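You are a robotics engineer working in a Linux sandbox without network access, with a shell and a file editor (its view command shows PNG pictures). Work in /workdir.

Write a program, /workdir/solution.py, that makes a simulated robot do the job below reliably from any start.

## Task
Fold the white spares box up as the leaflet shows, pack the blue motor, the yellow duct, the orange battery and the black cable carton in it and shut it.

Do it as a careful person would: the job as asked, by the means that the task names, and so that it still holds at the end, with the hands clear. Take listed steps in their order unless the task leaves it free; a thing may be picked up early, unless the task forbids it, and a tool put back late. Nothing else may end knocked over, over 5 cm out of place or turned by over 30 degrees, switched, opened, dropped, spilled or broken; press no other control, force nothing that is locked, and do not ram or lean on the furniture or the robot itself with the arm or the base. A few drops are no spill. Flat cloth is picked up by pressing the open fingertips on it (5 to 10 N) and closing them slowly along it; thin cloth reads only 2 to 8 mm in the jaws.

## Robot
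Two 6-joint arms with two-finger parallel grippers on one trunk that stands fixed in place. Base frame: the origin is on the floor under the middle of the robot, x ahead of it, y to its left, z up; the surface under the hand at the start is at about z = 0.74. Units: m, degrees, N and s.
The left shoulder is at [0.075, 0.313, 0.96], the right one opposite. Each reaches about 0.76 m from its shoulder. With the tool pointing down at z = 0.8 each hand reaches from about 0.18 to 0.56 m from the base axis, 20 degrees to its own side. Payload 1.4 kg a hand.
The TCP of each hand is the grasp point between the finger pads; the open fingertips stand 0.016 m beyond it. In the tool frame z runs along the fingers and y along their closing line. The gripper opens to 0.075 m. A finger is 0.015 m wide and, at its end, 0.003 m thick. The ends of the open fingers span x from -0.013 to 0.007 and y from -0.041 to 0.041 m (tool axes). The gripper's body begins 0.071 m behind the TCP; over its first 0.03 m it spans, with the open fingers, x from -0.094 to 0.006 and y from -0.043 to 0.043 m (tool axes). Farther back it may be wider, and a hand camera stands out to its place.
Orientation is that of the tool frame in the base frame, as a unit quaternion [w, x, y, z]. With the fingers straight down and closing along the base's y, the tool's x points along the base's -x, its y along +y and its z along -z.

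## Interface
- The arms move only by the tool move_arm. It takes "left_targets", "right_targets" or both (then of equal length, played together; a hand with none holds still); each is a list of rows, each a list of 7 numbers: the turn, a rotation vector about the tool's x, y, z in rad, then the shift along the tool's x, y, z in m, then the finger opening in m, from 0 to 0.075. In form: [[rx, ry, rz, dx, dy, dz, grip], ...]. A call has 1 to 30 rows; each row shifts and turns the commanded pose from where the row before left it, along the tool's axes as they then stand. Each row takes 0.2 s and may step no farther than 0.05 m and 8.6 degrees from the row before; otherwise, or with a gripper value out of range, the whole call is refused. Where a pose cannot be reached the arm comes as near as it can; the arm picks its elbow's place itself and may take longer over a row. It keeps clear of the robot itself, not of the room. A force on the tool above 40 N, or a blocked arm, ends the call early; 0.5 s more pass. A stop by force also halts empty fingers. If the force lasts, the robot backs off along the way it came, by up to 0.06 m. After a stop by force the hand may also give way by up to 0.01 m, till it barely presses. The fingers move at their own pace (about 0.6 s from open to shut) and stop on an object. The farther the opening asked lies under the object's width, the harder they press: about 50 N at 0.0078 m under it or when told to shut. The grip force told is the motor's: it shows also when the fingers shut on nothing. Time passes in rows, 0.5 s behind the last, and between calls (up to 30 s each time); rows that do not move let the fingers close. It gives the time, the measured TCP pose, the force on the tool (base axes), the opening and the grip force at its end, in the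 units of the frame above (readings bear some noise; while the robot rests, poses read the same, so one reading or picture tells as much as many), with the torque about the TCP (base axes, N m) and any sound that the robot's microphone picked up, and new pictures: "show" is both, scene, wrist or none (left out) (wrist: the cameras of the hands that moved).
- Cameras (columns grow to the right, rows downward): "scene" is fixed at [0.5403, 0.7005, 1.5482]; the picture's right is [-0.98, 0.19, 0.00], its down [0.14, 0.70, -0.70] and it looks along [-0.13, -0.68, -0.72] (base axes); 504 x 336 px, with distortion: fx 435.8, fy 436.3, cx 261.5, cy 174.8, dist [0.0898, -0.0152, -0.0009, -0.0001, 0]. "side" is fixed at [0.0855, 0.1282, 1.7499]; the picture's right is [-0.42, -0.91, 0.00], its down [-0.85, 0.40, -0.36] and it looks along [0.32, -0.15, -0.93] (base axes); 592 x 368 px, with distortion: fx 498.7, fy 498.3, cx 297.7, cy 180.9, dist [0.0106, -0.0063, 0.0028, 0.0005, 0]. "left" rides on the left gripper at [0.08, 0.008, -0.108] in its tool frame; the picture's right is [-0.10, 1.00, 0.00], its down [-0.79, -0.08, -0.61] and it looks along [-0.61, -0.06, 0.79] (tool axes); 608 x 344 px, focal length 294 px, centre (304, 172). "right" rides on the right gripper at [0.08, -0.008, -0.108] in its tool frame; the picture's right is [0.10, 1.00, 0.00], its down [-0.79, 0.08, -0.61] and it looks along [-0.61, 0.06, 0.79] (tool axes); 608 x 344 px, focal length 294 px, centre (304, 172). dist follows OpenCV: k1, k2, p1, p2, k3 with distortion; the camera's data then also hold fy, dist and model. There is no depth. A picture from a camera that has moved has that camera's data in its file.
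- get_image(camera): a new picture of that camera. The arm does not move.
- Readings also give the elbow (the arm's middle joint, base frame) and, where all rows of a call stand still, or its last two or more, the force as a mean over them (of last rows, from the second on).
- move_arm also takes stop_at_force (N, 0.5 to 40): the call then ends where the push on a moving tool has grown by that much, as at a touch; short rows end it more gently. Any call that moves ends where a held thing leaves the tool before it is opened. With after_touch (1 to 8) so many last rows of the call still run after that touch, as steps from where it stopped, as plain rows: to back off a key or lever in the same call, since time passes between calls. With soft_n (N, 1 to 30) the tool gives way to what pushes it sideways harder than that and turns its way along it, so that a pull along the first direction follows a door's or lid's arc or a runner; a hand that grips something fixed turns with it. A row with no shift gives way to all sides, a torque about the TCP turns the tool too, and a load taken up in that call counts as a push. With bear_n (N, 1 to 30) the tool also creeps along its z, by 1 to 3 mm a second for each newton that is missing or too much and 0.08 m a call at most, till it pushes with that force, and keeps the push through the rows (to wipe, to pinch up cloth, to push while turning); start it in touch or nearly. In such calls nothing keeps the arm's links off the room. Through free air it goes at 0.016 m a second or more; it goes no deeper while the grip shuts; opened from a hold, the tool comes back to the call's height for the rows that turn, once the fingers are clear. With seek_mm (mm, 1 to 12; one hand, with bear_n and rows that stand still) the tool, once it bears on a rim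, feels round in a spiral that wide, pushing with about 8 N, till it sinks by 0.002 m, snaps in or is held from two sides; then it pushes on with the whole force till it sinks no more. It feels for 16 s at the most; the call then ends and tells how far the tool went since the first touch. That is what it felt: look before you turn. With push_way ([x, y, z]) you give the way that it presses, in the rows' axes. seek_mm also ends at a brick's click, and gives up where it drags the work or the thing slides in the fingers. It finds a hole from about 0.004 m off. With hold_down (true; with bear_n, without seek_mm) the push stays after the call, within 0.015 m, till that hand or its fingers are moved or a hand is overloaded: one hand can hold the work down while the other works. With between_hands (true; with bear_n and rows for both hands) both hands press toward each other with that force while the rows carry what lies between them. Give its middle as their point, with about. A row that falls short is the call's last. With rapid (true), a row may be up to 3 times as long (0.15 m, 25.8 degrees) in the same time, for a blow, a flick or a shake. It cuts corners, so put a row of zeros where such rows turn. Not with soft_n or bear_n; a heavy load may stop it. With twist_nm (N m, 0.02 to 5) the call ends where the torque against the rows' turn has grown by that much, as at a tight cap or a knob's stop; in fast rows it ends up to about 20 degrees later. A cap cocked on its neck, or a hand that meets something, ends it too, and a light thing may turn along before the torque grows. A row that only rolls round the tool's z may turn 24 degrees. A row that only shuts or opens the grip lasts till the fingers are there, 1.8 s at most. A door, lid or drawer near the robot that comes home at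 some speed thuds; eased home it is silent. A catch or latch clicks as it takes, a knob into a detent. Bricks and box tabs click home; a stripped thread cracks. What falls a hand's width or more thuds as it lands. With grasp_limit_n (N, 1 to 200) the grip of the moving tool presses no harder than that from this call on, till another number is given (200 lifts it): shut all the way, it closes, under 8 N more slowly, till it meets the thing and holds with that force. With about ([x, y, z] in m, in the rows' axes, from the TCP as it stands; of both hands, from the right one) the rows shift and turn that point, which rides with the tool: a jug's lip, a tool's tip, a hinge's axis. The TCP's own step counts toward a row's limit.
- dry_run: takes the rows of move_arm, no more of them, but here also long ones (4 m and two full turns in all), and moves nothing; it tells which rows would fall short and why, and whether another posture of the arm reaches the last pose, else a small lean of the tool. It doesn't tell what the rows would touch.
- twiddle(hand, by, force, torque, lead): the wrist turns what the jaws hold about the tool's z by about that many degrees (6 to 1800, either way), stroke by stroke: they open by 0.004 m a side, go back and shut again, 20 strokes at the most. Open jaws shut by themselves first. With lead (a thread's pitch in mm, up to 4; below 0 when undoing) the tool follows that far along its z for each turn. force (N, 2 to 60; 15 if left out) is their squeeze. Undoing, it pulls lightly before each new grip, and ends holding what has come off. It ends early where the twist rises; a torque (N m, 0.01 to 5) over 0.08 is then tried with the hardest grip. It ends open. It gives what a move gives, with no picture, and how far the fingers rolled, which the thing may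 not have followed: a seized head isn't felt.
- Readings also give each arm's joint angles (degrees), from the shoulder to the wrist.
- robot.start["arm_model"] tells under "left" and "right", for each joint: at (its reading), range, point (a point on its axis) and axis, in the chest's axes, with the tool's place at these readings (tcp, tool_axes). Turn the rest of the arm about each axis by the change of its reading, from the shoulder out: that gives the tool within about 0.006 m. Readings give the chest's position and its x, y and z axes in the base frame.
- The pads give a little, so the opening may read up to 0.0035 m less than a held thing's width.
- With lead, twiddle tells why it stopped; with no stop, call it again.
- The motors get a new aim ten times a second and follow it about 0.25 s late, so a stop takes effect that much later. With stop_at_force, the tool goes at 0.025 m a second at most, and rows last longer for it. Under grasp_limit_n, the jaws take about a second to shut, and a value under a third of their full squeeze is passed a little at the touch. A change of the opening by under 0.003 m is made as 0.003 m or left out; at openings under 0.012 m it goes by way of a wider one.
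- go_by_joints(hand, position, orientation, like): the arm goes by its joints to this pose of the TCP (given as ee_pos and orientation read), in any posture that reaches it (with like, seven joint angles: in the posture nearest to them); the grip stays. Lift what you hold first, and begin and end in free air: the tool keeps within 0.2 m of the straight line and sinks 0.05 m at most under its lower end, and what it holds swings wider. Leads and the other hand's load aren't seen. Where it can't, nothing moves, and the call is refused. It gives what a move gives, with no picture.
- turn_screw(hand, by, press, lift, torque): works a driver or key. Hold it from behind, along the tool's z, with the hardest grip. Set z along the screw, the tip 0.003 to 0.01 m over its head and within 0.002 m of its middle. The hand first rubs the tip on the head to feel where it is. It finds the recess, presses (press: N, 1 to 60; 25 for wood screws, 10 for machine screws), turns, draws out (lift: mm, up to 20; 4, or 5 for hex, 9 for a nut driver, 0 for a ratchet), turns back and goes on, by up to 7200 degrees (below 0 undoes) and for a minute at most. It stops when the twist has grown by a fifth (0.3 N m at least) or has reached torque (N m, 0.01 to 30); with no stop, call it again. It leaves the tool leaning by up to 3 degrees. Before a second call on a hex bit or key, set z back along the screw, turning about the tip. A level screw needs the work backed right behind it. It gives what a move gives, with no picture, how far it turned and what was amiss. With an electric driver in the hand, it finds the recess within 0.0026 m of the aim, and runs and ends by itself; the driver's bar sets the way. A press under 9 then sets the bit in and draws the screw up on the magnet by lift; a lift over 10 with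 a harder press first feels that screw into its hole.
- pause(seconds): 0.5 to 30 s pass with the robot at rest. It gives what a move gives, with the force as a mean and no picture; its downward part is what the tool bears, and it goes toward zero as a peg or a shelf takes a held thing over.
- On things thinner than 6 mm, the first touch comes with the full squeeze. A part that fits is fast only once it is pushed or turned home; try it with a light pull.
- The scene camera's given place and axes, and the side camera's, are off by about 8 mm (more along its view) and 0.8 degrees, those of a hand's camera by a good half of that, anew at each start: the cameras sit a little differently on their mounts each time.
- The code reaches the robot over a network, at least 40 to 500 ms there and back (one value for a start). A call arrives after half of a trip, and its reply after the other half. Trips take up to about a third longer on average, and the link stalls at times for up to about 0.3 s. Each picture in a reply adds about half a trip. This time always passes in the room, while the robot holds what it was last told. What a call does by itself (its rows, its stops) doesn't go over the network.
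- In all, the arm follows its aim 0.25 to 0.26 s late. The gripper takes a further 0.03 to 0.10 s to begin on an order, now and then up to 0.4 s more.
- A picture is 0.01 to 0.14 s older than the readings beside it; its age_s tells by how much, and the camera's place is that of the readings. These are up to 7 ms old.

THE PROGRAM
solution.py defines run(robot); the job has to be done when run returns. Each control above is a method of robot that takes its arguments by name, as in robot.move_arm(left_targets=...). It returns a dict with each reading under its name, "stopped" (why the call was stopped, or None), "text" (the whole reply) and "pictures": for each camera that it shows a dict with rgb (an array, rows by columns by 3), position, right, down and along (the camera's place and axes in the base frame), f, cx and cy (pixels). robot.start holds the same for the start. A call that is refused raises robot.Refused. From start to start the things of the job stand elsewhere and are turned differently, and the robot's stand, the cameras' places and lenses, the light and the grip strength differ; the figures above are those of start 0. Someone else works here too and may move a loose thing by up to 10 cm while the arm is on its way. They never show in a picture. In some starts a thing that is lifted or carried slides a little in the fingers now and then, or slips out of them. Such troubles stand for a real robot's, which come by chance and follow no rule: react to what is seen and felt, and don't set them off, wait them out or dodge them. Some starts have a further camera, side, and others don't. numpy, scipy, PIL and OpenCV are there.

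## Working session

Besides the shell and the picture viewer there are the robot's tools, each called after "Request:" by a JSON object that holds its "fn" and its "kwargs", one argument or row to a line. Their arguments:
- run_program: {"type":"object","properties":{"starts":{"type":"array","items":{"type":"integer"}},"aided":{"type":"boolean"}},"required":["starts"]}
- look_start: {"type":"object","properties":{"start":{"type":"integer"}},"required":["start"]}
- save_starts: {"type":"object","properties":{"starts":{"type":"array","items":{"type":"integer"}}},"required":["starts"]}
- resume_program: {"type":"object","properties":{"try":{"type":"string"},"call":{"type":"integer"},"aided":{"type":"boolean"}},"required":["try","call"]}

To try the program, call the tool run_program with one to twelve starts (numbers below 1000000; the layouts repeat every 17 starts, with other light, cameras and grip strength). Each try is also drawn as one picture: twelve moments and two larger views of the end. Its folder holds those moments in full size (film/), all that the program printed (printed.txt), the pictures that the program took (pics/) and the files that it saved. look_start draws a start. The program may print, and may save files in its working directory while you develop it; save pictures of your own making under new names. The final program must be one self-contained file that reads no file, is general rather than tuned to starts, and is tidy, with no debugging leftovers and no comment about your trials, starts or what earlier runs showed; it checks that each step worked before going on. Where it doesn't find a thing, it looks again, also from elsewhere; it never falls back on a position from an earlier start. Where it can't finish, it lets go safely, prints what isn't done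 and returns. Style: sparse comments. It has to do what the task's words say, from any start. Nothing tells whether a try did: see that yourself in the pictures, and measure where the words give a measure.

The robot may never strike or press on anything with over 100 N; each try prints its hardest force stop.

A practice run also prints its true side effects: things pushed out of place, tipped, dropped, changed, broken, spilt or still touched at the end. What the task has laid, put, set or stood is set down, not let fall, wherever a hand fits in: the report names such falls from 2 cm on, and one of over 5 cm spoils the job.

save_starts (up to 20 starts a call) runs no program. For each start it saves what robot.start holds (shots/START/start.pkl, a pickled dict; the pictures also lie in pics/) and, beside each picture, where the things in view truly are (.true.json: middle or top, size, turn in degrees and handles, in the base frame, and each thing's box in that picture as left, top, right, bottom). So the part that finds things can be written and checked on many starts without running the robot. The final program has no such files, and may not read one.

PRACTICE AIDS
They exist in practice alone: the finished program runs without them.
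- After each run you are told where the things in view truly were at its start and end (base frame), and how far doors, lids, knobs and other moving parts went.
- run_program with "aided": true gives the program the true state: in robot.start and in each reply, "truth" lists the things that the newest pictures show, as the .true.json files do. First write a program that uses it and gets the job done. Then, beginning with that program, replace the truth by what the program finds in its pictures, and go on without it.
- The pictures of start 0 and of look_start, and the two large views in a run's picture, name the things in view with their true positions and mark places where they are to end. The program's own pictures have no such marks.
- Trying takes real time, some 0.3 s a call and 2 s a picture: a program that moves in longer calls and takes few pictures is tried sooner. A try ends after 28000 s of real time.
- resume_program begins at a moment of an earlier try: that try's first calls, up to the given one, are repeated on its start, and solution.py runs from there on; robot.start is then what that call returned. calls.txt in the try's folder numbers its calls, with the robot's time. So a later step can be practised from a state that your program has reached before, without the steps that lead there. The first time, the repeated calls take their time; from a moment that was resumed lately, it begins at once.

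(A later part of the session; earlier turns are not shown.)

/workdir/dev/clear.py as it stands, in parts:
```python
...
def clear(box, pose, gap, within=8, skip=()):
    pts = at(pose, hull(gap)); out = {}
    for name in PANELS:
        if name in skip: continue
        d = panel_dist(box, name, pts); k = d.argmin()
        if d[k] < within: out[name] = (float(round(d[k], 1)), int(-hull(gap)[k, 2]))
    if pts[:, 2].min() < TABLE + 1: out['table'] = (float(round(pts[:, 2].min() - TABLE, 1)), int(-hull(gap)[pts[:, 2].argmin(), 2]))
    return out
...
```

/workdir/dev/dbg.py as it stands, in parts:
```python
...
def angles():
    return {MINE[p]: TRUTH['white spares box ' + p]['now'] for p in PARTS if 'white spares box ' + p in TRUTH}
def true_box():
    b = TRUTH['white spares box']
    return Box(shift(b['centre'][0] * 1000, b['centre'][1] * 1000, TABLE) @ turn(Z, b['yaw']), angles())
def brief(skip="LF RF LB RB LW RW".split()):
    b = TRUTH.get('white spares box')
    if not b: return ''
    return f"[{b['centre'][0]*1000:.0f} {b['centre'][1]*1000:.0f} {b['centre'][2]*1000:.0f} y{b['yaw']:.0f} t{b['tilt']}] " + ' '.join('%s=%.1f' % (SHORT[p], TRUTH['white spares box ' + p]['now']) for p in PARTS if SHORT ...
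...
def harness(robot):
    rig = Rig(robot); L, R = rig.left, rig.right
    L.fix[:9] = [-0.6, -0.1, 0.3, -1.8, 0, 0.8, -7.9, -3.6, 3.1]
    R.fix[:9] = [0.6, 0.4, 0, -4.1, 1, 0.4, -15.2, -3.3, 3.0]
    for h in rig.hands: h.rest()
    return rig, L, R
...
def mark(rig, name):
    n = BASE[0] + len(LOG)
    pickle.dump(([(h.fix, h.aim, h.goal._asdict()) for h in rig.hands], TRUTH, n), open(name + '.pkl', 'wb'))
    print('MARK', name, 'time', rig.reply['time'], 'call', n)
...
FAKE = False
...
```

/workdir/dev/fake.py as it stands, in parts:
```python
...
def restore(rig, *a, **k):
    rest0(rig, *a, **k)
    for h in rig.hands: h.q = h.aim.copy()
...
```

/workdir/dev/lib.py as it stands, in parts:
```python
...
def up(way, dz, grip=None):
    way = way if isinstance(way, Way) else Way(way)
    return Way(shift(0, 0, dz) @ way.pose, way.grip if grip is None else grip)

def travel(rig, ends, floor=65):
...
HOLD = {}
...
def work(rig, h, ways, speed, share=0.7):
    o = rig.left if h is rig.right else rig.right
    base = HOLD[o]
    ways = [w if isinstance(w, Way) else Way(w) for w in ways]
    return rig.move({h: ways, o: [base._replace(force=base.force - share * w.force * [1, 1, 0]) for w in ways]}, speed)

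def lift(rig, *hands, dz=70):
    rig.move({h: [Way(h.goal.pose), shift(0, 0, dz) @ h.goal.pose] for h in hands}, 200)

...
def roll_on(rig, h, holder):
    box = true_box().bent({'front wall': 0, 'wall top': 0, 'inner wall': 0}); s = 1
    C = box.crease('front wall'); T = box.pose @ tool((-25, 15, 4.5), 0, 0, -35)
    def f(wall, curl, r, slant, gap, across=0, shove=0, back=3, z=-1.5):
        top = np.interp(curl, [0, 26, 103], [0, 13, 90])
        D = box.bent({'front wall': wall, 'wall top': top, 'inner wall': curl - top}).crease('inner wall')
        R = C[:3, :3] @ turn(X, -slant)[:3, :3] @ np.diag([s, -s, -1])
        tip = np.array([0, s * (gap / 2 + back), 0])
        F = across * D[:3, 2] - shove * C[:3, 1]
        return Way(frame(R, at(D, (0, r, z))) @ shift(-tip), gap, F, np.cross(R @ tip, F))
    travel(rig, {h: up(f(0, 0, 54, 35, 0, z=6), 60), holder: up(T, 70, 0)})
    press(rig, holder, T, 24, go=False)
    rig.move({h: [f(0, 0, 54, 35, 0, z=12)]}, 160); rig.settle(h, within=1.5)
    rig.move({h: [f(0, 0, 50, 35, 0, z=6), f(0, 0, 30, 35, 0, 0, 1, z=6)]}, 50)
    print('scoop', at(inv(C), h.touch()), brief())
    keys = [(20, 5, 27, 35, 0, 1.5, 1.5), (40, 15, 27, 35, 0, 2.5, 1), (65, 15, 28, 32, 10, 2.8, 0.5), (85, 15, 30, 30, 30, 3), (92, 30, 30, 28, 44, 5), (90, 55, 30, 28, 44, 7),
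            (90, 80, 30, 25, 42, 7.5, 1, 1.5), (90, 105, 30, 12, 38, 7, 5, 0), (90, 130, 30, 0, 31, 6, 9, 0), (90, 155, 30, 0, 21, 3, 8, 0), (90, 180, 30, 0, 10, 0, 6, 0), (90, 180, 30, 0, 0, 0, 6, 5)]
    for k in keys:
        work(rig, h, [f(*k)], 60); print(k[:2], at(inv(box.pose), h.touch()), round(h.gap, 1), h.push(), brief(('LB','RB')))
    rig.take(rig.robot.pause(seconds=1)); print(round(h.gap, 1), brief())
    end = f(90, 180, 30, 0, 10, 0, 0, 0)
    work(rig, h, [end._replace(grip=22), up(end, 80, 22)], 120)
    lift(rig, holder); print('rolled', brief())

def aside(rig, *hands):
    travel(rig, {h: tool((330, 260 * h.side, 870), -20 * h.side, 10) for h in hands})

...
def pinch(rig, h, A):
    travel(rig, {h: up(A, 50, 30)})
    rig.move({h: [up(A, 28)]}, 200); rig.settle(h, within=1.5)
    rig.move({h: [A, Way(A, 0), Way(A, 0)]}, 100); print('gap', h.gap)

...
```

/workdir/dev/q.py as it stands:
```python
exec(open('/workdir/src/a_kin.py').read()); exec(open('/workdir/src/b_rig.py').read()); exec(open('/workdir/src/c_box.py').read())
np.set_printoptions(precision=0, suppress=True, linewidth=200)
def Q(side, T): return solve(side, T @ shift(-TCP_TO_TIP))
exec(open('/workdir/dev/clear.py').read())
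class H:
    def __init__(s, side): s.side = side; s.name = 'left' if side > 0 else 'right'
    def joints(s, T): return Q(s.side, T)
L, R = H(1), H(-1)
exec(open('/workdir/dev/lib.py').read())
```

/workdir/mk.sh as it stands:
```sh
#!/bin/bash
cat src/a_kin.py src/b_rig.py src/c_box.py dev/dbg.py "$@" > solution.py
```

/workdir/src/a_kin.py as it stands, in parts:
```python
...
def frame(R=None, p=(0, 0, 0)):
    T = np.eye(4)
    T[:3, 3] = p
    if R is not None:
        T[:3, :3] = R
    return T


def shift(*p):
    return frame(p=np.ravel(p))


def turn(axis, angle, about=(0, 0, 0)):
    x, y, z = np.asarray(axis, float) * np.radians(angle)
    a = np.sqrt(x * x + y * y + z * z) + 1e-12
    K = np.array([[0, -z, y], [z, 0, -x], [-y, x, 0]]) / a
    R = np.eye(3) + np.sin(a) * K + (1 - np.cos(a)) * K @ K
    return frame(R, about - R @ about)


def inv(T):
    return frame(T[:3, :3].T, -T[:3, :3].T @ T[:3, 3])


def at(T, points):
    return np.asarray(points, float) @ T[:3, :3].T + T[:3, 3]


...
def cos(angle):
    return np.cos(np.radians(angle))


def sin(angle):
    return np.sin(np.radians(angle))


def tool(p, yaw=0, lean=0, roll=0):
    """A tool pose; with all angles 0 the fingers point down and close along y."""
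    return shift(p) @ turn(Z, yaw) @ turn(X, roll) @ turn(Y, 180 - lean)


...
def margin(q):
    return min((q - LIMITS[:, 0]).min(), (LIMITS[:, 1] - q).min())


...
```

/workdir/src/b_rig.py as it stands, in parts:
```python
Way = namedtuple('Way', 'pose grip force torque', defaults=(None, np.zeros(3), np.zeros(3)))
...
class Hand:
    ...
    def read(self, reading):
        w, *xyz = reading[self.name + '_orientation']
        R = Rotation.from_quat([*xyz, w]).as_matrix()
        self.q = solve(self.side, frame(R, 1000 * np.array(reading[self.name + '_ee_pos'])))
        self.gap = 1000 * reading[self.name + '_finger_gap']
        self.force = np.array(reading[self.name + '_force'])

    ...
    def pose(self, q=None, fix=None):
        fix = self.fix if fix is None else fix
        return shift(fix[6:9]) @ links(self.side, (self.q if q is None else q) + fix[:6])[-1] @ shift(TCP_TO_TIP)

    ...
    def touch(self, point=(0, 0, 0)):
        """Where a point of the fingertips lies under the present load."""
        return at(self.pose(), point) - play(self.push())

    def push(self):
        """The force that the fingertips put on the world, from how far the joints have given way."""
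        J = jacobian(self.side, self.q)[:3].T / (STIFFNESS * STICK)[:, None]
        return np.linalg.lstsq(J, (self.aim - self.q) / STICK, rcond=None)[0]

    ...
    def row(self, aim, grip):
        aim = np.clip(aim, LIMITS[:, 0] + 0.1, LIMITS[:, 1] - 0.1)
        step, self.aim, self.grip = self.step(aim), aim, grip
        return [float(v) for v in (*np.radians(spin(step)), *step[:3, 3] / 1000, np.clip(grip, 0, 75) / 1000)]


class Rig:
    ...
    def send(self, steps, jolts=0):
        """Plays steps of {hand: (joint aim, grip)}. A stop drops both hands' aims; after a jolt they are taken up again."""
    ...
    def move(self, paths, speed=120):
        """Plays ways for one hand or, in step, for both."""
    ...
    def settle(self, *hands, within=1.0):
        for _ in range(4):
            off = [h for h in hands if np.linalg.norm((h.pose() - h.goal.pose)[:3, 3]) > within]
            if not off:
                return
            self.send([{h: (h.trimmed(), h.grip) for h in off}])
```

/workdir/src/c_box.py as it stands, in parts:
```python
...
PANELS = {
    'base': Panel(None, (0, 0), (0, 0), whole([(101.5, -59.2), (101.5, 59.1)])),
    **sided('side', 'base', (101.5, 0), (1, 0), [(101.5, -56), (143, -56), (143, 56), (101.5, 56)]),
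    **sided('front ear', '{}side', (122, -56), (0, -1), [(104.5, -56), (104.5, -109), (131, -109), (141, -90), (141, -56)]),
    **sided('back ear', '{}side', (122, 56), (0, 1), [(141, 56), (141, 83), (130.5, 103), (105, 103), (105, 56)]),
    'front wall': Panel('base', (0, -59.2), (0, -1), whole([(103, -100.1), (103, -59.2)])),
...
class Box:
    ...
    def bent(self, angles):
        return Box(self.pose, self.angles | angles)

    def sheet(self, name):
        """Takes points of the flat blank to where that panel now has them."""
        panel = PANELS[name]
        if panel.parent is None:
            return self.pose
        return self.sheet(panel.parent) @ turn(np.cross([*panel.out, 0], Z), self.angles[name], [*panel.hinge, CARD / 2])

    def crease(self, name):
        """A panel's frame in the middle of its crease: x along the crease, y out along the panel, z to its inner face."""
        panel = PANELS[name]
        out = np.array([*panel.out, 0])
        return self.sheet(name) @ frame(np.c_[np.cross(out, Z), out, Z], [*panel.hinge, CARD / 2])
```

```bash
cd /workdir
grep MARK runs/035_start13/printed.txt; grep -A3 "^\['left side" runs/035_start13/printed.txt | cut -c1-120; cat > /tmp/t.py <<'EOF'
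exec(open('/workdir/dev/q.py').read())
import itertools
ang={n:90 for n in PANELS if 'side' in n or 'ear' in n or n in('front wall','wall top','inner wall')}
def way(box,name,a,beta,s,r=23,yy=182):
    C=box.bent({name:a}).crease(name); e=box.sheet('lid')[:3,1]; sg=np.sign(C[:3,0]@e)
    z=-(cos(beta)*e+sin(beta)*C[:3,1]); y=s*C[:3,2]
    return frame(np.c_[np.cross(y,z),y,z],at(C,(sg*(yy-154),r,0)))
b0=Box(shift(375,-10,740),ang|{'back wall':52})
for name in ('left wing','right wing'):
  for s in (1,-1):
    for beta in (0,15,30,45):
      T=way(b0,name,0,beta,s); bulk='out' if -T[:3,0]@b0.crease(name)[:3,1]>0 else 'in'
      print(name,s,bulk,beta,[ (a,min([v[0] for v in clear(b0.bent({name:a}),way(b0,name,a,beta,s),2,30,(name,)).values()]+[30])) for a in (0,135,145,153)])
  break
res=[]
for yaw in range(-90,91,15):
  for cx,cy in ((380,-10),(380,-90),(380,60)):
    for bw in (52,):
      b=Box(shift(cx,cy,740)@turn(Z,yaw),ang|{'back wall':bw}); line=[]
      for name in ('left wing','right wing'):
        best=[]
        for side in (1,-1):
          for beta in (20,35):
            for s in (1,-1):
              T=way(b,name,0,beta,s); 
              if -T[:3,0]@b.crease(name)[:3,1]<0: continue
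              m=[margin(Q(side,way(b,name,a,beta,s))) for a in (30,60,90,120,153)]
              best.append((round(min(m)),side,beta))
        line.append(sorted(best)[-2:])
      if max(l[-1][0] for l in line)>-5: print(yaw,cx,cy,line)
EOF
python /tmp/t.py
```

```text
MARK b time 104.7 call 75
MARK c time 245.7 call 135
MARK e time 309.1 call 174
MARK e2 time 337.4 call 190
['left side', 1, 40, np.float64(24.099824681864405)]
gap 2.2
[-0.3  0.3  1.4] [375 -28 783 y-1 t45] LS=91.1 RS=88.9 FW=44.9 WT=0.9
back [373 -12 743 y-1 t1] LS=90.7 RS=88.9 FW=19.1 WT=0.9
left wing 1 out 0 [(0, 14.0), (135, -1.4), (145, -1.5), (153, -1.4)]
left wing 1 out 15 [(0, 14.3), (135, -0.5), (145, -1.5), (153, -1.5)]
left wing 1 out 30 [(0, 15.2), (135, 6.4), (145, 0.3), (153, -1.4)]
left wing 1 out 45 [(0, 16.6), (135, 7.4), (145, 1.6), (153, -1.3)]
left wing -1 in 0 [(0, -0.5), (135, -1.5), (145, -1.5), (153, -1.5)]
left wing -1 in 15 [(0, 1.9), (135, -1.3), (145, -1.5), (153, -1.5)]
left wing -1 in 30 [(0, 10.3), (135, -1.4), (145, -1.3), (153, -1.5)]
left wing -1 in 45 [(0, 17.9), (135, 0.4), (145, -1.3), (153, -1.3)]
-15 380 -10 [[(-11, 1, 20), (-3, 1, 35)], [(-26, 1, 35), (-19, 1, 20)]]
-15 380 -90 [[(-10, 1, 35), (6, 1, 20)], [(-23, 1, 35), (-13, 1, 20)]]
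0 380 -10 [[(12, 1, 35), (16, 1, 20)], [(-23, 1, 35), (-12, 1, 20)]]
0 380 -90 [[(12, 1, 35), (28, 1, 20)], [(-20, 1, 35), (-7, 1, 20)]]
0 380 60 [[(4, 1, 20), (5, 1, 35)], [(-26, 1, 35), (-16, 1, 20)]]
15 380 -10 [[(22, 1, 20), (29, 1, 35)], [(-20, 1, 35), (15, 1, 20)]]
15 380 -90 [[(28, 1, 35), (38, 1, 20)], [(-15, 1, 35), (17, 1, 20)]]
15 380 60 [[(11, 1, 20), (16, 1, 35)], [(-23, 1, 35), (4, 1, 20)]]
30 380 -10 [[(36, 1, 20), (38, 1, 35)], [(11, 1, 35), (33, 1, 20)]]
30 380 -90 [[(31, 1, 35), (51, 1, 20)], [(14, 1, 35), (41, 1, 20)]]
30 380 60 [[(22, 1, 20), (34, 1, 35)], [(6, 1, 35), (23, 1, 20)]]
45 380 -10 [[(32, 1, 35), (34, 1, 20)], [(30, 1, 35), (33, 1, 20)]]
45 380 -90 [[(19, 1, 35), (44, 1, 20)], [(30, 1, 35), (49, 1, 20)]]
45 380 60 [[(27, 1, 20), (39, 1, 35)], [(23, 1, 20), (25, 1, 35)]]
60 380 -10 [[(14, 1, 35), (33, 1, 20)], [(37, 1, 35), (38, 1, 20)]]
60 380 -90 [[(-6, -1, 35), (25, 1, 20)], [(30, 1, 35), (42, 1, 20)]]
60 380 60 [[(23, 1, 20), (26, 1, 35)], [(27, 1, 20), (38, 1, 35)]]
75 380 -10 [[(3, -1, 35), (18, 1, 20)], [(23, 1, 20), (31, 1, 35)]]
75 380 -90 [[(6, -1, 35), (7, -1, 20)], [(17, 1, 35), (30, 1, 20)]]
75 380 60 [[(8, 1, 35), (25, 1, 20)], [(23, 1, 20), (35, 1, 35)]]
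90 380 -10 [[(14, -1, 20), (17, -1, 35)], [(14, 1, 35), (16, 1, 20)]]
90 380 -90 [[(11, -1, 20), (19, -1, 35)], [(8, -1, 20), (13, 1, 20)]]
90 380 60 [[(5, 1, 20), (17, -1, 20)], [(11, 1, 20), (17, 1, 35)]]
```

```bash
cd /workdir && python - <<'EOF'
s=open('/workdir/dev/lib.py').read()
a=s.index("            (90, 80, 30, 25, 42"); b=s.index("def aside(")
s=s[:a]+'''            (90, 80, 30, 25, 42, 7.5, 1, 1.5), (90, 105, 30, 12, 38, 7, 5, 0), (90, 130, 30, 0, 31, 6, 9, 0), (90, 137, 31, 0, 31, 7, 8, 0)]
    for k in keys:
        work(rig, h, [f(*k)], 60); print(k[:2], at(inv(box.pose), h.touch()), round(h.gap, 1), h.push(), brief(('LB','RB','LW','RW')))
    for g in (22, 14, 0):
        squeeze(rig, h, g); print(g, at(inv(box.pose), h.touch()), round(h.gap, 1), h.push(), brief(('LB','RB','LW','RW')))
    mark(rig, 'squeezed')
    T = h.pose()
    squeeze(rig, h, 24)
    rig.move({h: [Way(T), up(T, 40)]}, 120)
    lift(rig, holder); print('rolled', brief())

def squeeze(rig, h, grip):
    rig.send([{h: (h.aim, grip)}])
    h.goal = h.goal._replace(grip=grip)

def front_grip(box, yaw=0):
    return box.pose @ tool((0, -55.8, 20), yaw)

def raise_lid(rig, h, holder):
    box = true_box().bent({'back wall': 0, 'lid': 0, 'flap': 0}); C = box.crease('back wall'); s = -1
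    A = front_grip(box)
    def f(a, r, slant, across=0, inward=0, z=-1.5):
        D = C @ turn(X, a)
        R = C[:3, :3] @ turn(X, -slant)[:3, :3] @ np.diag([s, -s, -1])
        F = across * D[:3, 2] - inward * D[:3, 1]
        return Way(frame(R, at(D, (0, r, z))) @ shift(0, -3 * s, 0), 0, F)
    travel(rig, {h: up(f(0, 200, 40), 60)})
    pinch(rig, holder, A)
    rig.move({holder: [up(A, 28)]}, 100); print('lifted', brief(), TRUTH.get('white spares box lid flap'))
    rig.move({h: [f(0, 200, 40, z=8)]}, 150); rig.settle(h, within=1.5)
    rig.move({h: [f(0, 172, 40, z=8), f(8, 172, 40, 0, 1)]}, 60); print('under', at(inv(C), h.touch()), brief())
    rig.move({holder: [up(A, 5)]}, 100); rig.move({holder: [Way(A, 0, -10 * Z)]}, 30); HOLD[holder] = holder.goal
    for a in (20, 40, 60, 80, 98):
        work(rig, h, [f(b, 170, 40, 1.5, np.interp(b, [20, 60], [1, 0])) for b in (a - 10, a)], 120, 0); print(a, at(inv(C @ turn(X, a)), h.touch()), h.push(), brief())
    rig.move({h: [f(b, 172, 40) for b in (80, 60, 40)] + [f(38, 215, 40)]}, 160); print('raised', brief())

'''+s[b:]
open('/workdir/dev/lib.py','w').write(s)
s=open('/workdir/src/b_rig.py').read()
s=s.replace("return [float(v) for v in (","return [round(float(v), 7) for v in (")
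open('/workdir/src/b_rig.py','w').write(s)
EOF
cat > dev/e4.py <<'EOF'
def main(robot):
    rig,L,R=harness(robot); restore(rig,'035_start13/e2')
    roll_on(rig,R,L)
    mark(rig,'f')
    if not FAKE and angles()['inner wall']<75: return
    raise_lid(rig,L,R)
    mark(rig,'g')
EOF
./mk.sh dev/clear.py dev/lib.py dev/e4.py; python dev/fake.py
```

```text
 fake ok, time 55
```

```bash
cd /workdir && ls && wc -l src/*.py dev/*.py solution.py
```

```text
dev
mk.sh
old
pics
runs
shots
solution.py
src
start0
v
   133 src/a_kin.py
   150 src/b_rig.py
    53 src/c_box.py
    22 dev/a2.py
    34 dev/a3.py
    36 dev/clear.py
    53 dev/dbg.py
    48 dev/e1.py
    34 dev/e2.py
    34 dev/e3.py
     7 dev/e4.py
    52 dev/e5.py
    63 dev/fake.py
    71 dev/fit0.py
    51 dev/kin.py
   266 dev/lib.py
   130 dev/motion.py
     9 dev/q.py
    13 dev/stiff.py
    39 dev/tips.py
    23 dev/top.py
   698 solution.py
  2019 total
```

```bash
cd /workdir && cat src/a_kin.py src/b_rig.py src/c_box.py
```

```text
"""Folds the spares box, packs it and shuts it. Lengths are in mm, angles in degrees, forces in N."""
import re
from collections import namedtuple

import cv2
import numpy as np
from scipy.ndimage import map_coordinates
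from scipy.optimize import least_squares
from scipy.spatial.transform import Rotation

X, Y, Z = np.eye(3)
TABLE = 740.0


class Trouble(Exception):
    pass


# ---- frames ----

def frame(R=None, p=(0, 0, 0)):
    T = np.eye(4)
    T[:3, 3] = p
    if R is not None:
        T[:3, :3] = R
    return T


def shift(*p):
    return frame(p=np.ravel(p))


def turn(axis, angle, about=(0, 0, 0)):
    x, y, z = np.asarray(axis, float) * np.radians(angle)
    a = np.sqrt(x * x + y * y + z * z) + 1e-12
    K = np.array([[0, -z, y], [z, 0, -x], [-y, x, 0]]) / a
    R = np.eye(3) + np.sin(a) * K + (1 - np.cos(a)) * K @ K
    return frame(R, about - R @ about)


def inv(T):
    return frame(T[:3, :3].T, -T[:3, :3].T @ T[:3, 3])


def at(T, points):
    return np.asarray(points, float) @ T[:3, :3].T + T[:3, 3]


def spin(T):
    return Rotation.from_matrix(T[:3, :3]).as_rotvec(degrees=True)


def nudge(v):
    return shift(v[:3]) @ turn(v[3:6], 1)


def blend(A, B, t):
    return frame((A @ turn(spin(inv(A) @ B), t))[:3, :3], A[:3, 3] + t * (B[:3, 3] - A[:3, 3]))


def unit(v):
    return np.asarray(v, float) / (np.linalg.norm(v) + 1e-12)


def heading(v):
    return np.degrees(np.arctan2(v[1], v[0]))


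def wrap(angle, period=360):
    return (angle + period / 2) % period - period / 2


def cos(angle):
    return np.cos(np.radians(angle))


def sin(angle):
    return np.sin(np.radians(angle))


def tool(p, yaw=0, lean=0, roll=0):
    """A tool pose; with all angles 0 the fingers point down and close along y."""
    return shift(p) @ turn(Z, yaw) @ turn(X, roll) @ turn(Y, 180 - lean)


# ---- the arms ----

LIMITS = np.array([[-148, 173], [-88, 118], [18, 175], [-88, 88], [2, 178], [-118, 118.]])
STIFFNESS = np.radians([80e3, 80e3, 80e3, 10e3, 10e3, 10e3])
STICK = np.array([0.3, 0.85, 0.62, 0.42, 0.42, 0.4])
SHOULDER = np.array([60., -300, 960])
UPPER, FORE, FORE_BEND = 264, np.hypot(60, 245), heading([245, 60])
WRIST_TO_TCP = np.array([44, 0, 166.4])
TCP_TO_TIP = np.array([-3., 0, 16])
JOINTS = [(SHOULDER, Z), ((20, 0, 0), Y), ((0, 0, UPPER), Y), ((-60, 0, 245), Y), ((0, 0, 74), X), ((0, 0, 0), Z)]
ZERO = np.array([0, 0, 0, 0, 90, 0])


def links(side, q):
    """The frames of the six joints and of the TCP; side is 1 for the left arm and -1 for the right."""
    frames = [np.eye(4)]
    for (offset, axis), angle in zip(JOINTS, q - ZERO):
        frames.append(frames[-1] @ shift(offset) @ turn(axis, angle))
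    frames.append(frames[-1] @ shift(WRIST_TO_TCP))
    mirror = np.diag([1., -side, 1, 1])
    return [mirror @ T @ mirror for T in frames[1:]]


def solve(side, T):
    """Joint angles for a pose of the TCP; out of reach, the elbow is straight."""
    mirror = np.diag([1., -side, 1, 1])
    T = mirror @ T @ mirror
    w = at(T, -WRIST_TO_TCP) - SHOULDER
    M = turn(Z, -heading(w)) @ T
    pitch = heading([M[2, 2], M[0, 2]]) % 360
    out, up = np.hypot(w[0], w[1]) - 20 - 74 * sin(pitch), w[2] - 74 * cos(pitch)
    bend = np.degrees(np.arccos(np.clip((out ** 2 + up ** 2 - UPPER ** 2 - FORE ** 2) / (2 * UPPER * FORE), -1, 1)))
    lift = heading([up, out]) - heading([UPPER + FORE * cos(bend), FORE * sin(bend)])
    return np.array([heading(w), lift, bend + FORE_BEND, pitch - lift - bend - FORE_BEND,
                     np.degrees(np.arccos(np.clip(M[1, 2], -1, 1))), heading([M[1, 1], M[1, 0]])])


def margin(q):
    return min((q - LIMITS[:, 0]).min(), (LIMITS[:, 1] - q).min())


def jacobian(side, q):
    frames = links(side, q)
    tip = at(frames[-1], TCP_TO_TIP)
    axes = np.array([T[:3, :3] @ (axis * [-side, 1, -side]) for T, (_, axis) in zip(frames, JOINTS)])
    arms = tip - np.array([T[:3, 3] for T in frames[:6]])
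    return np.c_[np.cross(axes, arms), axes].T


Way = namedtuple('Way', 'pose grip force torque', defaults=(None, np.zeros(3), np.zeros(3)))


def play(force):
    """How far the readings run ahead of a loaded fingertip."""
    return np.array([2.2, 2.2, 0.7]) * force / np.hypot(np.linalg.norm(force), 2.5) + np.array([0.28, 0.28, 0.1]) * force


class Hand:
    """One arm. Its poses are those of the point between the fingertips, as it truly lies."""

    def __init__(self, name, reading):
        self.name = name
        self.side = 1 if name == 'left' else -1
        self.fix = np.zeros(15)  # joint offsets, shift of the arm's base, error of the camera's mount
        self.read(reading)
        self.grip = min(self.gap, 75)
        self.rest()

    def read(self, reading):
        w, *xyz = reading[self.name + '_orientation']
        R = Rotation.from_quat([*xyz, w]).as_matrix()
        self.q = solve(self.side, frame(R, 1000 * np.array(reading[self.name + '_ee_pos'])))
        self.gap = 1000 * reading[self.name + '_finger_gap']
        self.force = np.array(reading[self.name + '_force'])

    def rest(self):
        self.aim = self.q.copy()
        self.goal = Way(self.pose(), self.grip)

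    def pose(self, q=None, fix=None):
        fix = self.fix if fix is None else fix
        return shift(fix[6:9]) @ links(self.side, (self.q if q is None else q) + fix[:6])[-1] @ shift(TCP_TO_TIP)

    def joints(self, pose):
        return solve(self.side, shift(-self.fix[6:9]) @ pose @ shift(-TCP_TO_TIP)) - self.fix[:6]

    def bias(self, way, q):
        """How far the soft joints' aims must lie off q to press as the way asks."""
        J = jacobian(self.side, q)
        return J.T @ np.r_[way.force, way.torque] / STIFFNESS + np.degrees(np.linalg.solve(J, np.r_[play(way.force), 0, 0, 0]))

    def touch(self, point=(0, 0, 0)):
        """Where a point of the fingertips lies under the present load."""
        return at(self.pose(), point) - play(self.push())

    def push(self):
        """The force that the fingertips put on the world, from how far the joints have given way."""
        J = jacobian(self.side, self.q)[:3].T / (STIFFNESS * STICK)[:, None]
        return np.linalg.lstsq(J, (self.aim - self.q) / STICK, rcond=None)[0]

    def lead(self, ways):
        """Joint aims that run ahead of the ways by what the joints' friction holds back."""
        last = self.joints(self.goal.pose)
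        ahead = np.clip(self.aim - last - self.bias(self.goal, last), -1.5 * STICK, 1.5 * STICK)
        aims = []
        for way in ways:
            q = self.joints(way.pose)
            if margin(q) < 0.2:
                raise Trouble(f'the {self.name} hand cannot reach {way.pose[:3, 3].round()} {q.round()}')
            ahead += np.clip(np.abs(q - last) / 0.25, 0, 1) * (np.sign(q - last) * STICK - ahead)
            aims.append(q + ahead + self.bias(way, q))
            last = q
        return aims

    def trimmed(self):
        """The joint aim that should take out the present error in free air."""
        error = self.joints(self.goal.pose) - self.q
        sign = np.sign(error)
        ahead = sign * np.clip(sign * (self.aim - self.q), 0.8 * STICK, 2.5 * STICK)
        return np.where(np.abs(error) > 0.08, self.q + error + ahead, self.aim)

    def step(self, aim):
        return inv(links(self.side, self.aim)[-1]) @ links(self.side, aim)[-1]

    def row(self, aim, grip):
        aim = np.clip(aim, LIMITS[:, 0] + 0.1, LIMITS[:, 1] - 0.1)
        step, self.aim, self.grip = self.step(aim), aim, grip
        return [round(float(v), 7) for v in (*np.radians(spin(step)), *step[:3, 3] / 1000, np.clip(grip, 0, 75) / 1000)]


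class Rig:
    def __init__(self, robot):
        self.robot = robot
        self.left, self.right = self.hands = [Hand(name, robot.start) for name in ('left', 'right')]

    def take(self, reply):
        for hand in self.hands:
            hand.read(reply)
        self.reply = reply
        debug(self)
        return reply

    def send(self, steps, jolts=0):
        """Plays steps of {hand: (joint aim, grip)}. A stop drops both hands' aims; after a jolt they are taken up again."""
        while steps:
            moving = list(steps[0])
            rows, sent = {h: [] for h in moving}, [{h: (h.aim, h.grip) for h in self.hands}]
            while steps and len(sent) <= 30 and list(steps[0]) == moving:
                gone = [h.step(steps[0][h][0]) for h in moving]
                parts = 1 + int(max(max(np.linalg.norm(T[:3, 3]) / 48, np.linalg.norm(spin(T)) / 8.3) for T in gone))
                step = steps.pop(0) if parts == 1 else {h: (h.aim + (q - h.aim) / parts, g) for h, (q, g) in steps[0].items()}
                for h in moving:
                    rows[h].append(h.row(*step[h]))
                sent.append(sent[-1] | step)
            reply = self.take(self.robot.move_arm(**{h.name + '_targets': rows[h] for h in moving}, show='none'))
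            if reply['stopped'] or 'short by' in reply['text']:
                row = re.search(r'row (\d+)', reply['stopped'] or '')
                if not (row and jolts):
                    for hand in self.hands if reply['stopped'] else moving:
                        hand.rest()
                    raise Trouble(reply['stopped'] or 'the arm fell short')
                jolts -= 1
                for hand in self.hands:
                    hand.aim = hand.q
                row = int(row[1])
                steps = [{h: (h.q + t * (q - h.q), g) for h, (q, g) in sent[row - 1].items()}
                         for t in np.linspace(0, 1, 11)[1:]] + sent[row:] + steps

    def move(self, paths, speed=120):
        """Plays ways for one hand or, in step, for both."""
        ways = {h: [h.goal] for h in paths}
        for step in zip(*paths.values()):
            ends = {h: w if isinstance(w, Way) else Way(w) for h, w in zip(paths, step)}
            count = 1
            for h, b in ends.items():
                a = ways[h][-1]
                b = ends[h] = b._replace(grip=a.grip if b.grip is None else b.grip)
                gone = inv(a.pose) @ b.pose
                far = np.linalg.norm(gone[:3, 3]) + 2.5 * np.linalg.norm(b.force - a.force)
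                count = max(count, far / (0.2 * speed), abs(b.grip - a.grip) / max(0.2 * speed, 12),
                            np.linalg.norm(spin(gone)) / min(6, 0.12 * speed))
            count = int(np.ceil(count - 0.05))
            for h, b in ends.items():
                a = ways[h][-1]
                ways[h] += [Way(blend(a.pose, b.pose, t), *(u + t * (v - u) for u, v in zip(a[1:], b[1:])))
                            for t in np.arange(1, count + 1) / count]
        aims = [zip(h.lead(w[1:]), [way.grip for way in w[1:]]) for h, w in ways.items()]
        pressing = any(way.force.any() for w in ways.values() for way in w)
        self.send([dict(zip(paths, step)) for step in zip(*aims)], jolts=3 if pressing else 0)
        for h in paths:
            h.goal = ways[h][-1]

    def settle(self, *hands, within=1.0):
        for _ in range(4):
            off = [h for h in hands if np.linalg.norm((h.pose() - h.goal.pose)[:3, 3]) > within]
            if not off:
                return
            self.send([{h: (h.trimmed(), h.grip) for h in off}])

# ---- the box: x runs along the front wall, y toward the lid, z up from the table ----

CARD = 3.0
Panel = namedtuple('Panel', 'parent hinge out outline')


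def whole(half):
    return half + [(-x, y) for x, y in half[::-1]]


def sided(name, parent, hinge, out, outline):
    return {word + name: Panel(parent.format(word), (s * hinge[0], hinge[1]), (s * out[0], out[1]),
                               [(s * x, y) for x, y in outline][::s]) for word, s in (('left ', -1), ('right ', 1))}


PANELS = {
    'base': Panel(None, (0, 0), (0, 0), whole([(101.5, -59.2), (101.5, 59.1)])),
    **sided('side', 'base', (101.5, 0), (1, 0), [(101.5, -56), (143, -56), (143, 56), (101.5, 56)]),
    **sided('front ear', '{}side', (122, -56), (0, -1), [(104.5, -56), (104.5, -109), (131, -109), (141, -90), (141, -56)]),
    **sided('back ear', '{}side', (122, 56), (0, 1), [(141, 56), (141, 83), (130.5, 103), (105, 103), (105, 56)]),
    'front wall': Panel('base', (0, -59.2), (0, -1), whole([(103, -100.1), (103, -59.2)])),
    'wall top': Panel('front wall', (0, -100.1), (0, -1), whole([(98, -106.9), (98.5, -100.1)])),
    'inner wall': Panel('wall top', (0, -106.9), (0, -1),
                        whole([(38.5, -146), (40.5, -149.5), (71, -149.5), (73, -146), (96, -146), (98, -106.9)])),
    'back wall': Panel('base', (0, 59.1), (0, 1), whole([(102, 59.1), (102, 100.2)])),
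    'lid': Panel('back wall', (0, 100.2), (0, 1), whole([(97, 100.2), (97, 208.3)])),
    **sided('wing', 'lid', (97, 154), (1, 0), [(97, 106.5), (103, 108), (110, 112.5), (119.5, 123), (130, 142), (130, 188), (97, 202)]),
    'flap': Panel('lid', (0, 208.3), (0, 1), whole([(91.5, 208.3), (80, 240.5)])),
}


class Box:
    def __init__(self, pose, angles=()):
        self.pose = pose
        self.angles = {name: 0.0 for name in PANELS} | dict(angles)

    def bent(self, angles):
        return Box(self.pose, self.angles | angles)

    def sheet(self, name):
        """Takes points of the flat blank to where that panel now has them."""
        panel = PANELS[name]
        if panel.parent is None:
            return self.pose
        return self.sheet(panel.parent) @ turn(np.cross([*panel.out, 0], Z), self.angles[name], [*panel.hinge, CARD / 2])

    def crease(self, name):
        """A panel's frame in the middle of its crease: x along the crease, y out along the panel, z to its inner face."""
        panel = PANELS[name]
        out = np.array([*panel.out, 0])
        return self.sheet(name) @ frame(np.c_[np.cross(out, Z), out, Z], [*panel.hinge, CARD / 2])
```

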